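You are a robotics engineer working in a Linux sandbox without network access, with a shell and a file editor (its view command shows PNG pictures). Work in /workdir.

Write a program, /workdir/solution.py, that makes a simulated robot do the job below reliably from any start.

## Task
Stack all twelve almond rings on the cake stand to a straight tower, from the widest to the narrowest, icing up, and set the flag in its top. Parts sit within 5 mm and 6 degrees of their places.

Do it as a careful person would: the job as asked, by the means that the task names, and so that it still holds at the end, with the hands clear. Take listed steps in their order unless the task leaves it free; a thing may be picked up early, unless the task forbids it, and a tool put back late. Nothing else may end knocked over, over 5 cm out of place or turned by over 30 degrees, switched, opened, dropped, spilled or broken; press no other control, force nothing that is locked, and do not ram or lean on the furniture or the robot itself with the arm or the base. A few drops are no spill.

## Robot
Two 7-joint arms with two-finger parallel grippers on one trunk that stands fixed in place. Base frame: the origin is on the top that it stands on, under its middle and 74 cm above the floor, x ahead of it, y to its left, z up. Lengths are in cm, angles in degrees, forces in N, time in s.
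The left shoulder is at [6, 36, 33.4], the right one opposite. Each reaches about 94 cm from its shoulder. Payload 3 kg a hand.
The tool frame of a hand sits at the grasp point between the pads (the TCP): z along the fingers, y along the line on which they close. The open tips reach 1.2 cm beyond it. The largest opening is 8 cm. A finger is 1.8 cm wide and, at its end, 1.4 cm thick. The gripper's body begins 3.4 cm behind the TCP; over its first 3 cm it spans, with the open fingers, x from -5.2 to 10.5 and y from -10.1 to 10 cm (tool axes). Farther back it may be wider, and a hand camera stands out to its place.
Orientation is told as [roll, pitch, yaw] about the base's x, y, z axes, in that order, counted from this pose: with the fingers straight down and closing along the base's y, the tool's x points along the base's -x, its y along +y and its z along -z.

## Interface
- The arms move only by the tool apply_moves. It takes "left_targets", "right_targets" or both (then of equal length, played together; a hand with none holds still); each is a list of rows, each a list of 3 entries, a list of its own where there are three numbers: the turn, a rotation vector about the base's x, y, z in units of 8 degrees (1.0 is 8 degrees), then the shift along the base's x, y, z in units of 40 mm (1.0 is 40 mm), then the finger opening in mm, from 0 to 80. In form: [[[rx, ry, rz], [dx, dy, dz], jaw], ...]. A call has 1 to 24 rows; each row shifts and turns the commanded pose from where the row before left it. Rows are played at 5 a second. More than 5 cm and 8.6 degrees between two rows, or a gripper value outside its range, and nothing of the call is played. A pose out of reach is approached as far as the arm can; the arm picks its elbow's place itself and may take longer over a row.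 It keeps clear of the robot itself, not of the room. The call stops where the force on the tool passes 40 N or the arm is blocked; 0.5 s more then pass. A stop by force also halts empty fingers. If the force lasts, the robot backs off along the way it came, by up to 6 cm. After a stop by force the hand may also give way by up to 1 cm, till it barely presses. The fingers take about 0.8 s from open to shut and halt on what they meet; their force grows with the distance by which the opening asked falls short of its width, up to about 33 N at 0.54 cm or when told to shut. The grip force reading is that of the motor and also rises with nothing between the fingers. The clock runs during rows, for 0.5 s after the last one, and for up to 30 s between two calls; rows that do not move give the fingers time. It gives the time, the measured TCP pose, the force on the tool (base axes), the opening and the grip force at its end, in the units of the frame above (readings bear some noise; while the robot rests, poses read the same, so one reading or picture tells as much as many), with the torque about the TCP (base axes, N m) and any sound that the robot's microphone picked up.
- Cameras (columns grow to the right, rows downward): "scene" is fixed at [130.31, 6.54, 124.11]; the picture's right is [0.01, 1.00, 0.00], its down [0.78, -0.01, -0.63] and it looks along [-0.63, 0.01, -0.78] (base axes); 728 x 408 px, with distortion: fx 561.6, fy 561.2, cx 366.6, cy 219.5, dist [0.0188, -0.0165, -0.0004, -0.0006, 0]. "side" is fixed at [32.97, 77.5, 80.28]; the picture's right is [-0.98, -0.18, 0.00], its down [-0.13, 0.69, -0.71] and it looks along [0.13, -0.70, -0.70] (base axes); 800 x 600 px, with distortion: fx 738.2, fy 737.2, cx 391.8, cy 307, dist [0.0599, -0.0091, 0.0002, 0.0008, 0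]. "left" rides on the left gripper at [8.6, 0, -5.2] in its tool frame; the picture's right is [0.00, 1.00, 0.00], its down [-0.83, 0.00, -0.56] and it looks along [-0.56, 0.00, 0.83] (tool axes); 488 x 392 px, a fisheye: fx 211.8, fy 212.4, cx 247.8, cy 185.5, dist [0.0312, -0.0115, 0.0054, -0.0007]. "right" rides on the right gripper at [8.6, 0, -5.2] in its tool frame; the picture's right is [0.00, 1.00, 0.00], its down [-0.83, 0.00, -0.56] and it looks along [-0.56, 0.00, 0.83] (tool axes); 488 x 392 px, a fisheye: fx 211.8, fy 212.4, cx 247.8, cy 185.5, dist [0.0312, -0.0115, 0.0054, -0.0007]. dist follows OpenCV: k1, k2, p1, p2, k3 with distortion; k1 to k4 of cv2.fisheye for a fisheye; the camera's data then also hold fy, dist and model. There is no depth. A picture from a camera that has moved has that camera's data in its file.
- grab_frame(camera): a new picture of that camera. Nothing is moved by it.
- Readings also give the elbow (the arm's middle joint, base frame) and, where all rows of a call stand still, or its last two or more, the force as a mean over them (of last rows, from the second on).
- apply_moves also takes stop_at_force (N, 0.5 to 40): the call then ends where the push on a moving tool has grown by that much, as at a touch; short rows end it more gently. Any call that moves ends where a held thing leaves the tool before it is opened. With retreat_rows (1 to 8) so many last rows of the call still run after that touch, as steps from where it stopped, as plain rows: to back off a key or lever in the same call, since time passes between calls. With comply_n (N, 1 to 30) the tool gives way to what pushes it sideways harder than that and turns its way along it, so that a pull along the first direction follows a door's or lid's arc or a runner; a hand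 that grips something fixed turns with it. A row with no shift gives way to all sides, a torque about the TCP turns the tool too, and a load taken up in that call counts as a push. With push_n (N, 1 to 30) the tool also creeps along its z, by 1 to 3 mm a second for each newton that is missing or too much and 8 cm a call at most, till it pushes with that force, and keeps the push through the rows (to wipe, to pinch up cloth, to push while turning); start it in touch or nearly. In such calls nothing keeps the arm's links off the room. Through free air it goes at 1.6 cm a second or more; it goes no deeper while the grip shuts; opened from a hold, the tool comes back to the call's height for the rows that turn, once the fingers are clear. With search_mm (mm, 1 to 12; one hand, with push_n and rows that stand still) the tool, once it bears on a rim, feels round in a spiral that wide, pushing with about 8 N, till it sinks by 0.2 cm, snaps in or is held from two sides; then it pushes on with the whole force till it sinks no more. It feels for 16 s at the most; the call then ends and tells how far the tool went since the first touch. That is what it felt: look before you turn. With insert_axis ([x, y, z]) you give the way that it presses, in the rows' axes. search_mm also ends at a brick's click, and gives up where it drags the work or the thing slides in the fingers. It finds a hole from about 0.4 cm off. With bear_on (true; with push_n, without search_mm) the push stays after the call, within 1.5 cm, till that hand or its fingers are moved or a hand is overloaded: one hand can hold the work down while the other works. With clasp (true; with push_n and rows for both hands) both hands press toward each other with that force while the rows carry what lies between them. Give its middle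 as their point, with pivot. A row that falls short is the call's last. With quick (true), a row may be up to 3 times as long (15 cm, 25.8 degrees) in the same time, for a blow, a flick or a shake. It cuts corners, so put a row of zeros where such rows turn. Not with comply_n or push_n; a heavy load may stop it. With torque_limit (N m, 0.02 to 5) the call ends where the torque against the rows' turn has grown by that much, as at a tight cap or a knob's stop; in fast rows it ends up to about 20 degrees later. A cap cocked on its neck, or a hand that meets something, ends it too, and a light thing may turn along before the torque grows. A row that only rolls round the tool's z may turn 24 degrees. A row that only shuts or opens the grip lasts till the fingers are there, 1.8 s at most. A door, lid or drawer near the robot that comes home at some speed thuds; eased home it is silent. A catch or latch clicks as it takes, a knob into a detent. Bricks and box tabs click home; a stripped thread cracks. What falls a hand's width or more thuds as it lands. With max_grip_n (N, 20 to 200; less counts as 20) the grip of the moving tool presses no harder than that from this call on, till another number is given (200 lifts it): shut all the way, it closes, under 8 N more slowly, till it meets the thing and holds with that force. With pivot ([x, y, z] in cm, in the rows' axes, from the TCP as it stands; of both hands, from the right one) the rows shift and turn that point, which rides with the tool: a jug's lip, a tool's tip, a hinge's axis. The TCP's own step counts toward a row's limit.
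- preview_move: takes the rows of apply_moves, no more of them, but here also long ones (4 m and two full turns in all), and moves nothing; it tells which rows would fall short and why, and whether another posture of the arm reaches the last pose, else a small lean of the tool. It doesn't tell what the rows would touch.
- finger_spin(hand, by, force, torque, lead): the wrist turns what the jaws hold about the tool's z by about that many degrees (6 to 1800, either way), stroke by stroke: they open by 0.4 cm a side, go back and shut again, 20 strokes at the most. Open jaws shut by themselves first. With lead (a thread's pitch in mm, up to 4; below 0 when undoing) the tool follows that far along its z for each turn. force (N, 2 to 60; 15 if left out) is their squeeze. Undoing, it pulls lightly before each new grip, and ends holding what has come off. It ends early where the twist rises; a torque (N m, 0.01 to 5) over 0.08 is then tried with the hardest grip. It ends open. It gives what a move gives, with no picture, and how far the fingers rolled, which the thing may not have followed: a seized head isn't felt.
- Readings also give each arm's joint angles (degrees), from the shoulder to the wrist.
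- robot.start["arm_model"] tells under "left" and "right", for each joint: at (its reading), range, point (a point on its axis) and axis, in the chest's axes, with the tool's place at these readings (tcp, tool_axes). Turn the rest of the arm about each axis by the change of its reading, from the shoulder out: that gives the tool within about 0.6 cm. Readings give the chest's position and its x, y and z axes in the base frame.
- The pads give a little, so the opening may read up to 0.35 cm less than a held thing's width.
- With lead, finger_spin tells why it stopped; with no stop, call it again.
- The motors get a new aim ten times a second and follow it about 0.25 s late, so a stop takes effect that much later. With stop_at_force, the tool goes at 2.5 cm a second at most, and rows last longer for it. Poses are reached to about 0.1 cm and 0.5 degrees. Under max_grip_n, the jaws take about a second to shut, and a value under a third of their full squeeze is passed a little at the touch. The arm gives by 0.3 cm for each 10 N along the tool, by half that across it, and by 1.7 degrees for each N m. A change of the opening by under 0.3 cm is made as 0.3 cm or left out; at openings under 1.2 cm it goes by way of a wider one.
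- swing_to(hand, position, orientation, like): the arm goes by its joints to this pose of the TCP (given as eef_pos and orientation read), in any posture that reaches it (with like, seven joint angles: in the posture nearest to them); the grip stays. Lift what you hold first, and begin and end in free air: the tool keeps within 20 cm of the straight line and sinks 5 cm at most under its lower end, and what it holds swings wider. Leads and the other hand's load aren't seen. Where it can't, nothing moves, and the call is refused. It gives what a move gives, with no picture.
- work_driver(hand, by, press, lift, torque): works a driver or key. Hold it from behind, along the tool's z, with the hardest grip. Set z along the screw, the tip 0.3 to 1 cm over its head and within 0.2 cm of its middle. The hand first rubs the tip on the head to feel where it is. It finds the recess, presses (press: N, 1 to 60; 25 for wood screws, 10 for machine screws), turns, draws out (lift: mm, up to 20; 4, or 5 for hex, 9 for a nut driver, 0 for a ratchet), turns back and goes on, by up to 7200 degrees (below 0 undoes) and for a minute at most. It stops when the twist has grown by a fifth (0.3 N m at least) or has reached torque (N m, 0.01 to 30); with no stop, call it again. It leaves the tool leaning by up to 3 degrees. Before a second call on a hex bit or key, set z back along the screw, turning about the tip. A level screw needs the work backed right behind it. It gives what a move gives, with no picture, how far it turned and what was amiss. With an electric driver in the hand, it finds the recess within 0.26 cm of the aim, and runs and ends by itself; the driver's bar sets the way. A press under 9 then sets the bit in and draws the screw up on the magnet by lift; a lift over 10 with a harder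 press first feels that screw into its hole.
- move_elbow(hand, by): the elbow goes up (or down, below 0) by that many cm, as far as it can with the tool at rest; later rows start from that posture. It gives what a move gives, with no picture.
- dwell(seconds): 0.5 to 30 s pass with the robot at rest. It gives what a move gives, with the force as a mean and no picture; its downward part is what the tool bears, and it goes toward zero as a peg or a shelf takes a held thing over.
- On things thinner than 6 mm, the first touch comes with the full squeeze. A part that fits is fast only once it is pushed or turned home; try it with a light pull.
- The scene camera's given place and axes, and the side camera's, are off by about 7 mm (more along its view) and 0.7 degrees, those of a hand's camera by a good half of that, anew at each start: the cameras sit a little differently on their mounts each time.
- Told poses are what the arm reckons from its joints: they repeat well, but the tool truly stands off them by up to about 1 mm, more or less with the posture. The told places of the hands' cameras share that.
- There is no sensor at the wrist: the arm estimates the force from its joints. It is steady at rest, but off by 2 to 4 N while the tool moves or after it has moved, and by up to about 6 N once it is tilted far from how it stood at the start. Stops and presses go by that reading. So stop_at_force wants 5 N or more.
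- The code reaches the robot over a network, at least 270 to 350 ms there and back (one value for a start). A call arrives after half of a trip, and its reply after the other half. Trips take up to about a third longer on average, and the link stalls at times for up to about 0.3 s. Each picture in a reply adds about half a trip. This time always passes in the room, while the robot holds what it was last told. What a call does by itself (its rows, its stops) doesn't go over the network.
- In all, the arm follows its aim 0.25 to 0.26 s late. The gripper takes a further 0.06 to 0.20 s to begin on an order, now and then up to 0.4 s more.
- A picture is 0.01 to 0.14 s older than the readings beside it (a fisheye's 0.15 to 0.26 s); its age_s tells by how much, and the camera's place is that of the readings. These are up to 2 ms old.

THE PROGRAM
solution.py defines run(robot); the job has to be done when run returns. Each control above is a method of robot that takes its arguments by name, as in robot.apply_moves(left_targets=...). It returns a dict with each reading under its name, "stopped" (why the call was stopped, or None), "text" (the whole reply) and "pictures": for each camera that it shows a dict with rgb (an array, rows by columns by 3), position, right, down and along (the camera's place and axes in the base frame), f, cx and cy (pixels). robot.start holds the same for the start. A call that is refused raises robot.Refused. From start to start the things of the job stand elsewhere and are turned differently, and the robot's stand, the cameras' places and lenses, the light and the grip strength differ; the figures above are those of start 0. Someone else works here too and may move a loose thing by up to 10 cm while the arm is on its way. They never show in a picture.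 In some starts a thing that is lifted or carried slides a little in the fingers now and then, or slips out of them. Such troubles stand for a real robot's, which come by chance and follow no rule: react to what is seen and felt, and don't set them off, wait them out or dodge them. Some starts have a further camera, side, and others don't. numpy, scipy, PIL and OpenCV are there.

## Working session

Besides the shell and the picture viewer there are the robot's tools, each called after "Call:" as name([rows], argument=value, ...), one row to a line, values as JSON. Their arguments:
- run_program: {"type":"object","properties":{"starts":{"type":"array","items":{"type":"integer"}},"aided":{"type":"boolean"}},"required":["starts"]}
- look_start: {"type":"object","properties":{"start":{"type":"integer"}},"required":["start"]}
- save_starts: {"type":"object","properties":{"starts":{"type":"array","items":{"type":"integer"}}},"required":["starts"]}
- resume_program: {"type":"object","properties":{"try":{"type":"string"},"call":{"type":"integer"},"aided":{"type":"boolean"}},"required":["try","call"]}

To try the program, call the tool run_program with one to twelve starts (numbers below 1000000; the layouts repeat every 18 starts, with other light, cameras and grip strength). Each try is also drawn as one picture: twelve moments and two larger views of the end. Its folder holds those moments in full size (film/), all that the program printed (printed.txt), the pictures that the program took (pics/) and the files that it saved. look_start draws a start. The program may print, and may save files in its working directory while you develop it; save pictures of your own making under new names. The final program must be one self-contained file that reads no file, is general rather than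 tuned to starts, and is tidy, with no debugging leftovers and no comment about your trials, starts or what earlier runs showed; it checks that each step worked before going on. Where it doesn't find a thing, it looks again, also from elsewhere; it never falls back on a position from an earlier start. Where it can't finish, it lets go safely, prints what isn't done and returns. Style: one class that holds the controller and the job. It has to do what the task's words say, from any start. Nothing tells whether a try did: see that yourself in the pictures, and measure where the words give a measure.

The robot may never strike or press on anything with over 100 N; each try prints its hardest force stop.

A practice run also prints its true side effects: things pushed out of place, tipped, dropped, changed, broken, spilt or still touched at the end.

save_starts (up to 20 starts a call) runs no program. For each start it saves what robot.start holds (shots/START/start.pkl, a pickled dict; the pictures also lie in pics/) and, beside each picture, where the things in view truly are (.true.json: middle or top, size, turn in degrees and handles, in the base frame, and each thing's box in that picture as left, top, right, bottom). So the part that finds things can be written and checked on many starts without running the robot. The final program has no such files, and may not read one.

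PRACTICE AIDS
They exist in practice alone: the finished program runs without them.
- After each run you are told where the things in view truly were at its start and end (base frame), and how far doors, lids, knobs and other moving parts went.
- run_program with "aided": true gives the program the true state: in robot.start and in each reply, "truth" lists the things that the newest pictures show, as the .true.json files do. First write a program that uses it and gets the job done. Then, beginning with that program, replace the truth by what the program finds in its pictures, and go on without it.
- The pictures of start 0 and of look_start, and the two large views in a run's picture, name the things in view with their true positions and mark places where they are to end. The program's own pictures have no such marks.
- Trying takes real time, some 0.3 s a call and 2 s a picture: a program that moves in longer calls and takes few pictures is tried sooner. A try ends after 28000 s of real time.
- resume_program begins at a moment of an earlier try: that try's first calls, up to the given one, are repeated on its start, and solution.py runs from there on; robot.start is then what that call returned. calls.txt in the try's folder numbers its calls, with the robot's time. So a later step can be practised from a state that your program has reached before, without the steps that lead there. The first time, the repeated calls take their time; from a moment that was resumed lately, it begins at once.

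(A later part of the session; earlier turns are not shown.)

View /workdir/my/show.png

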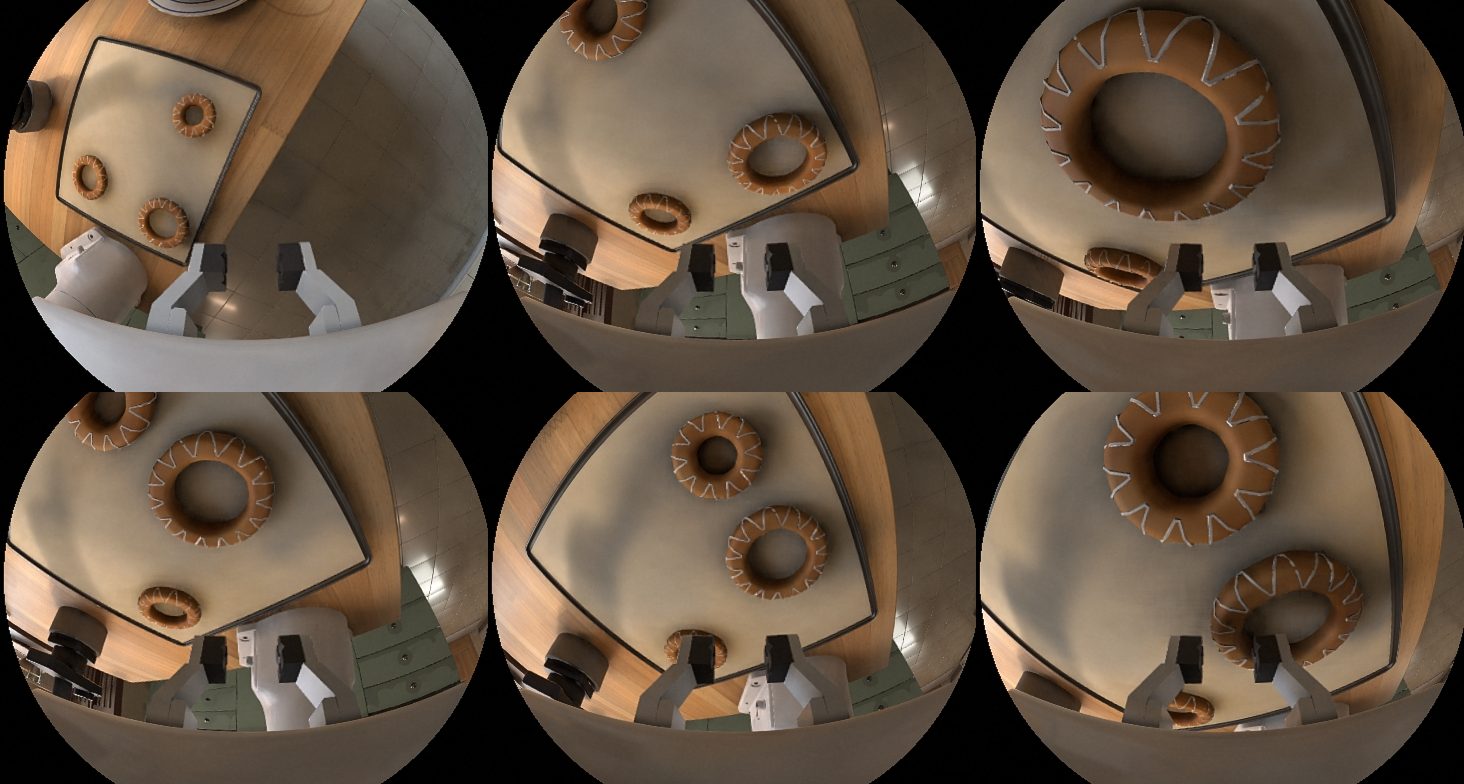

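```bash
cd /workdir/dev; cat mk.sh; wc -l p1_vision.py p2_job.py p3_dev.py; cat p1_vision.py
```

```text
#!/bin/bash
cd /workdir/dev
if [ "$1" = final ]; then cat p1_vision.py p2_job.py > ../solution.py; else cat p1_vision.py p2_job.py p3_dev.py $1 > ../solution.py; fi
python3 -c "import ast;ast.parse(open('/workdir/solution.py').read())" && wc -l ../solution.py
  578 p1_vision.py
  779 p2_job.py
   67 p3_dev.py
 1424 total
"""Stacks twelve almond rings on the cake stand and sets the flag in the top.

All things are measured with a hand camera: a ring by its zigzag of icing, the
stand by its two blue circles, the flag by its marzipan foot and its cross.
Lengths are in cm and angles in degrees; a pose is a 4 x 4 matrix in the base frame.
"""
from contextlib import suppress
from functools import lru_cache
from itertools import product
from types import SimpleNamespace

import cv2
import numpy as np
from scipy.ndimage import maximum_filter1d
from scipy.spatial import ConvexHull
from scipy.spatial.transform import Rotation

# Rings. The frame of a ring lies in its middle, with z toward the icing.
DIAMETERS = [round(14.0 - 0.8 * k, 1) for k in range(12)]
RING_HEIGHT = 1.3
WALL = 1.6
TRAY_FLOOR = 0.4
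ICING_PITCH = 1.85
# Half a tooth of icing, from its inner tip outward: radius from the ring's edge, and height.
ICING_RADIUS = [-1.07, -0.975, -0.62, -0.235, 0.0, 0.02, 0.0]
ICING_HEIGHT = [0.655, 0.655, 0.655, 0.54, 0.23, -0.2, -0.35]
TOOTH_SAMPLES = 12

# Cake stand. Its frame lies in the middle of its top.
STAND_RADIUS = 9.5
STAND_TOP = 3.4
STAND_CIRCLES = (7.41, 9.01)
STAND = "stand"

# Flag. Its frame lies in the middle of the marzipan, with z up the stick and x along the cloth.
MARZIPAN_RADIUS = 1.56
MARZIPAN_HALF_HEIGHT = 1.1
MARZIPAN_ROUNDING = 0.62
PEG_TIP = 1.57
PEG_SINKS = 1.0
STICK_TOP = 6.03
STICK_WIDTH = 0.25
CLOTH_X = (0.15, 4.9)
CLOTH_Z = (2.8, 5.75)
FLAG_HEIGHT = TRAY_FLOOR + PEG_TIP
FLAG = "flag"

# Hand, in the tool frame.
TOOL_DOWN = np.diag([-1.0, 1.0, -1.0])
FINGER_TIP = 1.2
FINGER_HALF_WIDTH = 0.9
FINGER_THICKNESS = 1.4
PALM = -3.4
CAMERA = np.array([8.6, 0.0, -5.2])
CAMERA_AXIS = np.array([-0.56, 0.0, 0.83])
SIDES = ("left", "right")

# Handling.
WIDEST_HELD_OUTSIDE = 7.6
GRIP_FORCE = 12.0
GRIP_RANGE = (5.0, 18.0)
PINCH_FORCE = 1.6
PINCH_STROKE = 2.35
PAD_STIFFNESS = 60.0
TIP_ROOM = 0.2
HOVER = 1.5
OVERLOOK = 9.0
SIDE_ROOM = 2.5
LOAD_ROOM = 1.0
HEAD_ROOM = 1.3
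DETOURS = (0, -3, 3, -6, 6, -9, 9, -12, 12, -15, 15)
MOST_TRIES = 8
# How far a part may be seen off its place: sideways, in height and in tilt.
RING_TOLERANCES = (0.35, 0.7, 4.0)
FLAG_TOLERANCES = (0.5, 0.7, 4.0)

# Scores from which a thing counts as seen.
RING_CLEAR = 0.85
RING_SEEN = 0.7
RING_FOLLOWED = 0.62
STAND_SEEN = 0.7
STAND_FOLLOWED = 0.5
CLOTH_SEEN = 0.3

MAP_CELL = 0.125
UP = np.array([0.0, 0.0, 1.0])


# ---------------------------------------------------------------- geometry

def turn(vector):
    """Rotation matrix of a rotation vector in degrees."""
    return Rotation.from_rotvec(vector, degrees=True).as_matrix()


def turn_between(start, end):
    """Rotation vector in degrees that takes one rotation matrix to another."""
    return Rotation.from_matrix(end @ start.T).as_rotvec(degrees=True)


def frame(position=(0, 0, 0), rotation=np.eye(3)):
    pose = np.eye(4)
    pose[:3, :3], pose[:3, 3] = rotation, position
    return pose


def shifted(pose, shift):
    return frame(pose[:3, 3] + shift, pose[:3, :3])


def backed(pose, distance):
    """A tool pose drawn back along its fingers."""
    return pose @ frame(-UP * distance)


def tipped(pose, angles):
    """The pose tipped by each of these angles, toward all sides."""
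    return [pose @ frame(rotation=turn(heading(direction) * angle))
            for angle in angles for direction in np.arange(0, 360, 600 / max(angle, 1))]


def placed(pose, points):
    return points @ pose[:3, :3].T + pose[:3, 3]


def heading(angle):
    """Level unit vectors at these angles from the x axis."""
    angle = np.radians(angle)
    return np.stack([np.cos(angle), np.sin(angle), np.zeros_like(angle)], -1)


def bearing(vector):
    return np.degrees(np.arctan2(vector[1], vector[0]))


def wrapped(angle):
    return (angle + 180) % 360 - 180


def unit(vectors):
    return vectors / (np.linalg.norm(vectors, axis=-1, keepdims=True) + 1e-12)


def tilt_of(pose):
    return np.degrees(np.arccos(np.clip(pose[2, 2], -1, 1)))


def levelled(pose):
    """The pose with its z axis turned upright by the shortest way."""
    return frame(pose[:3, 3], turn(unit(np.cross(pose[:3, 2], UP)) * tilt_of(pose)) @ pose[:3, :3])


def level_distance(a, b):
    return np.linalg.norm(a[:2, 3] - b[:2, 3])


def grid(*values):
    return np.array(list(product(*values)), float)


# ---------------------------------------------------------------- pictures

def blurred(image, sigma):
    return cv2.GaussianBlur(image, (0, 0), sigma)


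def make_view(picture, tool, opening):
    """A hand camera's picture with maps of its white lines on brown, its blue lines on white and its colours."""
    red, green, blue = (picture["rgb"][..., k].astype(np.float32) for k in range(3))
    disc = cv2.getStructuringElement(cv2.MORPH_ELLIPSE, (9, 9))
    light = blurred(red, 3) + 15
    warmth = blurred((red - blue) / (red + 10), 0.7)
    brown = np.clip((cv2.morphologyEx(warmth, cv2.MORPH_CLOSE, disc) - 0.05) / 0.15, 0, 1)
    white = np.clip((0.45 - cv2.morphologyEx(warmth, cv2.MORPH_CLOSE, disc)) / 0.15, 0, 1)
    pale = (blue - 0.4 * red) / 0.6
    icing = 2 * brown * (blurred(pale, 0.8) - blurred(pale, 2)) / light
    circles = 2 * white * (blurred(red, 2.5) - blurred(red, 1)) / light
    red, green, blue = (blurred(channel, 0.7) for channel in (red, green, blue))
    total = red + green + blue + 20
    rosiness = red + blue - 2 * green
    pink = (rosiness > np.maximum(0.11 * total, 16)) & (blue - green > -0.05 * total) & (red > blue)
    pink &= rosiness > 0.5 * cv2.dilate(rosiness * pink, np.ones((7, 7)))
    view = SimpleNamespace(
        told_centre=np.array(picture["position"], float),
        told_axes=np.array([picture["right"], picture["down"], picture["along"]], float),
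        focal=np.array([picture["f"], picture["fy"]]), middle=np.array([picture["cx"], picture["cy"]]),
        distortion=np.array(picture["dist"], float), size=np.array(red.shape[::-1]), tool=tool, opening=opening,
        icing=icing, circles=circles, red=red,
        pink=cv2.morphologyEx(pink.astype(np.uint8), cv2.MORPH_OPEN, np.ones((3, 3))),
        blue=np.clip(((blue - red) / total + 0.02) / 0.14, 0, 1),
        yellow=np.clip((2 * green - red - blue) / total / 0.1, 0, 1))
    return mounted(view, np.zeros(6))


def mounted(view, mount):
    """Corrects a view for how the camera sits on its mount (a turn and a shift in its own axes)."""
    view.centre = view.told_centre + mount[3:] @ view.told_axes
    view.axes = turn(mount[:3]).T @ view.told_axes
    return view


def project(view, points):
    local = (points - view.centre) @ view.axes.T
    off_axis = np.hypot(local[..., 0], local[..., 1]) + 1e-9
    angle = np.minimum(np.arctan2(off_axis, local[..., 2]), 1.6)
    bent = angle * np.polyval(np.r_[view.distortion[::-1], 1], angle ** 2)
    return local[..., :2] * (bent / off_axis)[..., None] * view.focal + view.middle


def ray(view, pixel):
    plane = (np.asarray(pixel, float) - view.middle) / view.focal
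    bent = angle = np.linalg.norm(plane)
    for _ in range(6):
        angle = bent / np.polyval(np.r_[view.distortion[::-1], 1], angle ** 2)
    return np.r_[unit(plane) * np.sin(angle), np.cos(angle)] @ view.axes


def lookup(image, pixels):
    """Interpolated values of an image at a two-dimensional array of pixels."""
    return cv2.remap(image, pixels.astype(np.float32), None, cv2.INTER_LINEAR)


def in_picture(view, pixels, border=4):
    inside = ((pixels >= border) & (pixels < view.size - border)).all(-1)
    return inside & (np.linalg.norm(pixels - view.middle, axis=-1) < 0.485 * view.size[0] - border)


def in_sight(view, points, screens=()):
    """Which points show in the picture, hidden neither by the hand nor by the (diameter, pose) rings."""
    seen = in_picture(view, project(view, points))
    to_tool = np.linalg.inv(view.tool)
    eye = placed(to_tool, view.centre)
    sight = placed(to_tool, points) - eye + 1e-9
    half = view.opening / 2
    boxes = [((-6, -10.5, -15), (2.4, 10.5, PALM + 0.2))]
    for side in (-1, 1):
        boxes.append(((-1, side * (half - 0.05), -1.2), (1, side * (half + 1.55), 1.3)))
        boxes.append(((-1.2, side * (half + 0.5), PALM), (1.2, side * (half + 2.9), -0.6)))
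    for box in boxes:
        cuts = (np.array(box)[:, None] - eye) / sight
        enter, leave = cuts.min(0).max(-1), cuts.max(0).min(-1)
        seen &= (enter > leave) | (enter > 1) | (leave < 0)
    for diameter, pose in screens:
        to_ring = np.linalg.inv(pose)
        eye = placed(to_ring, view.centre)
        sight = placed(to_ring, points) - eye
        for height in (-0.45, 0.0, 0.5):
            share = (height - eye[2]) / (sight[:, 2] + 1e-9)
            radius = np.linalg.norm(eye[:2] + share[:, None] * sight[:, :2], axis=1)
            seen &= (share < 0) | (share > 1) | (abs(radius - (diameter - WALL) / 2) > WALL / 2 + 0.05)
    return seen


def plane_map(view, image, plane, half_span):
    """The image as it looks on a square of the plane's x and y; nil where that is out of the picture."""
    steps = np.arange(-round(half_span / MAP_CELL), round(half_span / MAP_CELL) + 1) * MAP_CELL
    x, y = np.meshgrid(steps, steps)
    pixels = project(view, placed(plane, np.stack([x, y, np.zeros_like(x)], -1)))
    return lookup(image, pixels) * in_picture(view, pixels), steps


# ---------------------------------------------------------------- line patterns: icing and circles

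def teeth_of(diameter):
    return round(np.pi * diameter / ICING_PITCH)


@lru_cache(None)
def icing_pattern(diameter):
    """Points along a ring's icing, with the points halfway between its lines as 'blank'."""
    teeth = teeth_of(diameter)
    knots = np.linspace(0, 0.5, len(ICING_RADIUS))

    def curve(phase):
        fold = abs(phase % 1 - 0.5)
        radius = diameter / 2 + np.interp(fold, knots, ICING_RADIUS)
        return radius[:, None] * heading(phase * 360 / teeth) + np.interp(fold, knots, ICING_HEIGHT)[:, None] * UP

    phase = (np.arange(teeth * TOOTH_SAMPLES) + 0.5) / TOOTH_SAMPLES
    points = curve(phase)
    outward = heading(phase * 360 / teeth)
    normals = unit(points - outward * (diameter - WALL) / 2 + points[:, 2:] * UP)
    gap = np.where(abs(phase % 1 - 0.5) < 0.25, np.round(phase), np.floor(phase) + 0.5)
    blank = np.linalg.norm(points[:, :2], axis=1)[:, None] * heading(gap * 360 / teeth) + points[:, 2:] * UP
    return SimpleNamespace(image="icing", points=points, tangents=unit(curve(phase + 0.01) - points),
                           normals=normals, blank=blank, group=np.floor(phase).astype(int))


@lru_cache(None)
def stand_pattern():
    angles = np.tile(np.arange(0.0, 360, 3), 2)
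    radii = np.repeat(STAND_CIRCLES, len(angles) // 2)[:, None]
    return SimpleNamespace(image="circles", points=radii * heading(angles), tangents=heading(angles + 90),
                           normals=np.tile(UP, (len(angles), 1)), blank=np.mean(STAND_CIRCLES) * heading(angles),
                           group=(angles // 15).astype(int))


def facing(view, pattern, pose, screens):
    points = placed(pose, pattern.points)
    toward = (unit(view.centre - points) * (pattern.normals @ pose[:3, :3].T)).sum(1)
    return np.flatnonzero((toward > 0.25) & in_sight(view, points, screens))


def trace(view, pattern, pose, reach, screens=()):
    """Looks across the pattern's lines for their crests: the points that found one, its pixel and direction."""
    index = facing(view, pattern, pose, screens)
    if not len(index):
        return np.zeros((0, 3)), np.zeros((0, 2)), np.zeros((0, 2))
    points = placed(pose, pattern.points[index])
    pixels = project(view, points)
    across = unit(project(view, points + 0.02 * pattern.tangents[index] @ pose[:3, :3].T) - pixels)[:, ::-1] * [1, -1]
    offsets = np.arange(-reach, reach + 0.1, 0.5)
    profile = lookup(getattr(view, pattern.image), pixels[:, None] + offsets[:, None] * across[:, None])
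    crest = np.argmax(profile * (1 - 0.3 * (offsets / reach) ** 2), 1).clip(1, len(offsets) - 2)
    before, top, after = (profile[np.arange(len(index)), crest + k] for k in (-1, 0, 1))
    bend = np.maximum(2 * top - before - after, 1e-6)
    found = (top > 0.07) & (abs(after - before) < 3 * bend)
    pixels += (offsets[crest] + 0.25 * (after - before) / bend)[:, None] * across
    return pattern.points[index][found], pixels[found], across[found]


def misfit(view, points, pixels, across):
    """Distances in pixels of points from their crests, and how they change as the points move."""
    now = project(view, points)
    slopes = [((project(view, points + 1e-3 * axis) - now) * across).sum(1) * 1e3 for axis in np.eye(3)]
    return ((now - pixels) * across).sum(1), np.stack(slopes, 1)


def motion_slopes(slopes, levers, rotation):
    """Slopes for a turn in degrees and a shift, both in the axes of the given rotation."""
    return np.hstack([np.radians(np.cross(levers, slopes)) @ rotation, slopes @ rotation])


def robust_step(errors, slopes, drift, spread, scale):
    """Least-squares step that discounts stray errors and keeps the drift within its spread."""
    step = np.zeros(len(spread))
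    stiffness = (0.7 / np.asarray(spread)) ** 2
    for _ in range(4):
        weighted = slopes.T / (1 + ((errors + slopes @ step) / scale) ** 2)
        step = -np.linalg.solve(weighted @ slopes + np.diag(stiffness), weighted @ errors + stiffness * drift)
    return step


def fit_pose(view, pattern, guess, spread, screens=()):
    """Moves a pose till the pattern's lines lie on their crests in the picture."""
    pose = guess
    for reach in (4, 3, 2, 1.5, 1.5):
        local, pixels, across = trace(view, pattern, pose, reach, screens)
        if len(local) < 12:
            break
        points = placed(pose, local)
        errors, slopes = misfit(view, points, pixels, across)
        moved = np.linalg.inv(guess) @ pose
        drift = np.r_[turn_between(np.eye(3), moved[:3, :3]), moved[:3, 3]]
        step = robust_step(errors, motion_slopes(slopes, points - pose[:3, 3], pose[:3, :3]), drift, spread, reach / 3)
        pose = pose @ frame(step[3:], turn(step[:3]))
    return pose


def match(view, pattern, pose, screens=(), least_shown=0.2):
    """The share of the pattern's lines that stands out, from -1 to 1; nil where too little of it is in sight."""
    index = facing(view, pattern, pose, screens)
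    groups = np.bincount(pattern.group[index], minlength=pattern.group.max() + 1) >= 4
    if groups.sum() < max(3, least_shown * len(groups)):
        return 0.0
    pixels = project(view, placed(pose, np.stack([pattern.points[index], pattern.blank[index]])))
    line, blank = lookup(getattr(view, pattern.image), pixels)
    return float(np.clip((line - blank) / 0.04, -1, 1).mean())


def closeness(view, pattern, pose, screens=()):
    """The share of the pattern's points in sight that lie right on a crest."""
    local, pixels, across = trace(view, pattern, pose, 2, screens)
    points = placed(pose, local)
    errors = ((project(view, points) - pixels) * across).sum(1)
    close = abs(errors) < 0.5 + 0.03 * view.focal[0] / np.linalg.norm(points - view.centre, axis=1)
    return close.sum() / max(len(facing(view, pattern, pose, screens)), 1)


def peaks(response, steps, count, border):
    """The strongest local maxima of a map that keep a distance from its border, as (size, x, y, value)."""
    within = abs(steps) <= steps[-1] - border
    size = (abs(response) * within * within[:, None]).astype(np.float32)
    rows, columns = np.nonzero((size >= cv2.dilate(size, np.ones((9, 9)))) & (size > 0))
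    order = np.argsort(-size[rows, columns])[:count]
    return [(size[r, c], steps[c], steps[r], response[r, c]) for r, c in zip(rows[order], columns[order])]


def polar_cells(radius):
    steps = np.arange(-round(radius / MAP_CELL), round(radius / MAP_CELL) + 1) * MAP_CELL
    return np.hypot(steps, steps[:, None]), np.arctan2(steps[:, None], steps)


def correlate(image, kernel):
    kernel = (kernel / abs(kernel).sum()).astype(np.float32)
    return cv2.filter2D(image.astype(np.float32), -1, kernel, borderType=cv2.BORDER_CONSTANT)


def ring_guesses(icing_map, steps, plane, diameter, count):
    """Poses on a plane where the icing has this ring's number of teeth, as (strength, pose)."""
    teeth = teeth_of(diameter)
    radius, angle = polar_cells(diameter / 2)
    inward = radius - diameter / 2
    weight = np.cos(np.interp(inward, ICING_RADIUS[:5], np.arange(5) * np.pi / 6)) * (inward > -1.2) * (inward < -0.1)
    response = (correlate(icing_map, weight * np.cos(teeth * angle))
                + 1j * correlate(icing_map, weight * np.sin(teeth * angle)))
    return [(size, plane @ frame((x, y, -ICING_HEIGHT[0]), turn(UP * np.angle(-value, deg=True) / teeth)))
            for size, x, y, value in peaks(response, steps, count, diameter / 2)]


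def fit_ring(view, diameter, guess, screens=(), least_shown=0.2):
    """How well a ring matches near a guess, and its pose."""
    pattern = icing_pattern(diameter)
    pose = fit_pose(view, pattern, guess, (15, 15, 20, 2, 2, 1), screens)
    score = match(view, pattern, pose, screens, least_shown)
    return (score + closeness(view, pattern, pose, screens)) / 2 if score > 0 else 0.0, pose


def refit_ring(view, diameter, guess, screens=(), least_shown=0.2):
    """Like fit_ring, but starts again from nudged poses while the match is poor."""
    best = fit_ring(view, diameter, guess, screens, least_shown)
    for nudge in np.random.default_rng(0).normal(size=(24, 6)):
        if best[0] > RING_CLEAR:
            break
        nudged = best[1] @ frame(0.12 * nudge[:3], turn(1.5 * nudge[3:]))
        best = max(best, fit_ring(view, diameter, nudged, screens, least_shown), key=lambda fit: fit[0])
    return best


def find_ring(view, diameter, around, span, screens=(), least_shown=0.2):
    """Searches for a ring within a span of each of the given poses, in their planes."""
    guesses = []
    for pose in around:
        plane = pose @ frame(UP * ICING_HEIGHT[0])
        guesses += ring_guesses(*plane_map(view, view.icing, plane, diameter / 2 + span), plane, diameter, 2)
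    guesses.sort(key=lambda guess: -guess[0])
    fits = [fit_ring(view, diameter, pose, screens, least_shown) for _, pose in guesses[:30]]
    fits.sort(key=lambda fit: -fit[0])
    fits = [refit_ring(view, diameter, pose, screens, least_shown) for _, pose in fits[:3]]
    return max(fits, key=lambda fit: fit[0], default=(0.0, around[0]))


def resting_poses(diameter, near, floor):
    """Poses in which a ring can rest on a floor near a point, level or leaning on something."""
    return [shifted(pose, (x, y, floor + RING_HEIGHT / 2 + diameter / 2 * np.sin(np.radians(tilt_of(pose)))))
            for x, y in grid((-7, 0, 7), (-7, 0, 7)) for pose in tipped(frame((*near[:2], 0)), (0, 12, 24, 36, 48))]


def fit_stand(view, guess, screens=(), height_spread=0.005):
    pose = fit_pose(view, stand_pattern(), guess, (0.001, 0.001, 0.001, 2, 2, height_spread), screens)
    return match(view, stand_pattern(), pose, screens), pose


def find_stand(view, middle, span):
    """Searches for the stand at three heights, since a camera that isn't yet checked sees it too high or low."""
    radius, _ = polar_cells(STAND_RADIUS)
    lines, gap = (sum(np.exp(-((radius - r) / 0.2) ** 2) for r in radii)
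                  for radii in (STAND_CIRCLES, [np.mean(STAND_CIRCLES)]))
    fits = []
    for height in (0, -0.8, 0.8):
        plane = frame((middle[0], middle[1], STAND_TOP + height))
        circle_map, steps = plane_map(view, view.circles, plane, span + STAND_RADIUS)
        response = np.maximum(correlate(circle_map, lines - 2 * gap), 0)
        fits += [fit_stand(view, shifted(plane, (x, y, 0)), height_spread=1)
                 for _, x, y, _ in peaks(response, steps, 3, STAND_RADIUS)]
    return max(fits, key=lambda fit: fit[0], default=(0.0, None))


def fit_mount(stand, sightings):
    """The camera's mount and the stand's pose that make (view, traced circles) sightings agree, and the error left."""
    mount, spread = np.zeros(6), np.array([1, 1, 1, 0.7, 0.7, 0.7, 3, 3, 0.001, 2, 2, 1])
    for scale in (6, 3, 1, 0.6, 0.5, 0.5):
        errors, slopes = [], []
        for view, (local, pixels, across) in sightings:
            points = placed(stand, local)
            error, slope = misfit(mounted(view, mount), points, pixels, across)
            errors.append(error)
            slopes.append(np.hstack([-motion_slopes(slope, points - view.centre, view.told_axes.T),
                                     motion_slopes(slope, points - stand[:3, 3], stand[:3, :3])]))
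        errors = np.concatenate(errors)
        step = robust_step(errors, np.vstack(slopes), np.r_[mount, np.zeros(6)], spread, scale)
        mount, stand = mount + step[:6], stand @ frame(step[9:], turn(step[6:9]))
    return mount, stand, float(np.median(abs(errors)))


# ---------------------------------------------------------------- the flag

OUTLINE_DIRECTIONS = heading(np.arange(0.0, 360, 15))[:, :2]
UPRIGHT = turn(np.arange(0.0, 360, 5)[:, None] * UP)


@lru_cache(None)
def marzipan_surface():
    arc = heading(np.arange(-90.0, 91, 15) + 1e-6)
    radius = MARZIPAN_RADIUS - MARZIPAN_ROUNDING * (1 - arc[:, 0])
    height = np.sign(arc[:, 1]) * (MARZIPAN_HALF_HEIGHT - MARZIPAN_ROUNDING) + MARZIPAN_ROUNDING * arc[:, 1]
    return (radius[:, None, None] * heading(np.arange(0.0, 360, 10)) + height[:, None, None] * UP).reshape(-1, 3)


def pink_blobs(view):
    """Roundish pink patches that lie wholly in the picture, as (rough middle in space, outline).

    An outline tells how far the patch reaches in each direction. It is NaN where the cloth may hide the edge.
    """
    count, labels = cv2.connectedComponents(cv2.dilate(view.pink, np.ones((11, 11))))
    near_cloth = cv2.dilate(np.maximum(view.blue, view.yellow), np.ones((7, 7))) > 0.8
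    blobs = []
    for patch in range(1, count):
        pixels = np.argwhere(labels * view.pink == patch)[:, ::-1]
        if len(pixels) < 60 or not in_picture(view, pixels, 2).all():
            continue
        reach = pixels @ OUTLINE_DIRECTIONS.T
        outline = reach.max(0) + 0.3
        widths = outline[:12] + outline[12:]
        middle = OUTLINE_DIRECTIONS.T @ outline / 12
        rims = [ray(view, middle + direction * widths[k % 12] / 2) for k, direction in enumerate(OUTLINE_DIRECTIONS)]
        sine = np.percentile(np.linalg.norm(np.cross(rims, ray(view, middle)), axis=1), 75)
        columns, rows = pixels[reach.argmax(0)].T
        outline[near_cloth[rows, columns]] = np.nan
        if widths.min() > 0.45 * widths.max() and len(pixels) > 0.5 * widths.mean() ** 2 and np.isnan(outline).sum() < 16:
            blobs.append((view.centre + ray(view, middle) * MARZIPAN_RADIUS / sine, outline))
    return blobs


def fit_marzipan(outlines, guess, spread):
    """Shifts the flag's pose till the marzipan has these (view, outline); also gives the error in pixels."""
    def errors_at(pose):
        points = placed(pose, marzipan_surface())
        errors = np.concatenate([(project(view, points) @ OUTLINE_DIRECTIONS.T).max(0) - outline
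                                 for view, outline in outlines])
        return errors[np.isfinite(errors)]

    pose = guess
    for scale in (8, 3, 1, 0.7, 0.7):
        errors = errors_at(pose)
        slopes = np.stack([(errors_at(shifted(pose, 0.01 * axis)) - errors) / 0.01 for axis in np.eye(3)], 1)
        pose = shifted(pose, robust_step(errors, slopes, pose[:3, 3] - guess[:3, 3], spread, scale))
    return pose, float(np.median(abs(errors_at(pose))))


@lru_cache(None)
def cloth_points(count):
    """About this many points on the blue fields of the cloth, on its yellow cross and just outside it."""
    shares = np.random.default_rng(0).uniform((-0.12, -0.2), (1.12, 1.2), (count, 2))
    points = np.insert((CLOTH_X[0], CLOTH_Z[0]) + shares * np.ptp((CLOTH_X, CLOTH_Z), axis=1), 1, 0, axis=1)
    inside = (abs(shares - 0.5) < 0.5).all(1)
    cross = inside & (abs(shares - (6 / 16, 5 / 10)) < (1 / 16, 1 / 10)).any(1)
    return points[inside & ~cross], points[cross], points[~inside]


def cloth_scores(views, position, rotations, count):
    """How like the flag's cloth the pictures look for each of these rotations, from about 0 to 1."""
    scores = np.zeros(len(rotations))
    for view in views:
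        fields, cross, outside = (project(view, position + points @ rotations.transpose(0, 2, 1))
                                  for points in cloth_points(count))
        scores += (lookup(view.blue, fields).mean(1) + 0.5 * lookup(view.yellow - view.blue, cross).mean(1)
                   - 0.7 * lookup(view.blue, outside).mean(1))
    return scores / (1.5 * len(views))


def fit_cloth(views, position, rotations):
    """The flag's pose about its marzipan, searched for near these rotations, and its score."""
    scores = cloth_scores(views, position, rotations, 60)
    for step, kept, count in ((5, 40, 100), (2.5, 20, 200), (1.2, 8, 600), (0.6, 4, 1500), (0.6, 2, 1500)):
        nudges = turn(grid(*[(-step, 0, step)] * 3))
        rotations = (nudges[:, None] @ rotations[np.argsort(-scores)[:kept]]).reshape(-1, 3, 3)
        scores = cloth_scores(views, position, rotations, count)
    return frame(position, rotations[np.argmax(scores)]), float(scores.max())


def fit_flag(outlines, middle):
    """The flag's pose from (view, outline) of its marzipan, the cloth's score, and the outlines' error."""
    views = [view for view, _ in outlines]
    pose, _ = fit_marzipan(outlines, frame(middle), (9, 9, 9))
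    pose, _ = fit_cloth(views, pose[:3, 3], np.vstack([UPRIGHT, Rotation.random(12000, random_state=0).as_matrix()]))
    pose, error = fit_marzipan(outlines, pose, (9, 9, 9))
    return *fit_cloth(views, pose[:3, 3], pose[None, :3, :3]), error
```

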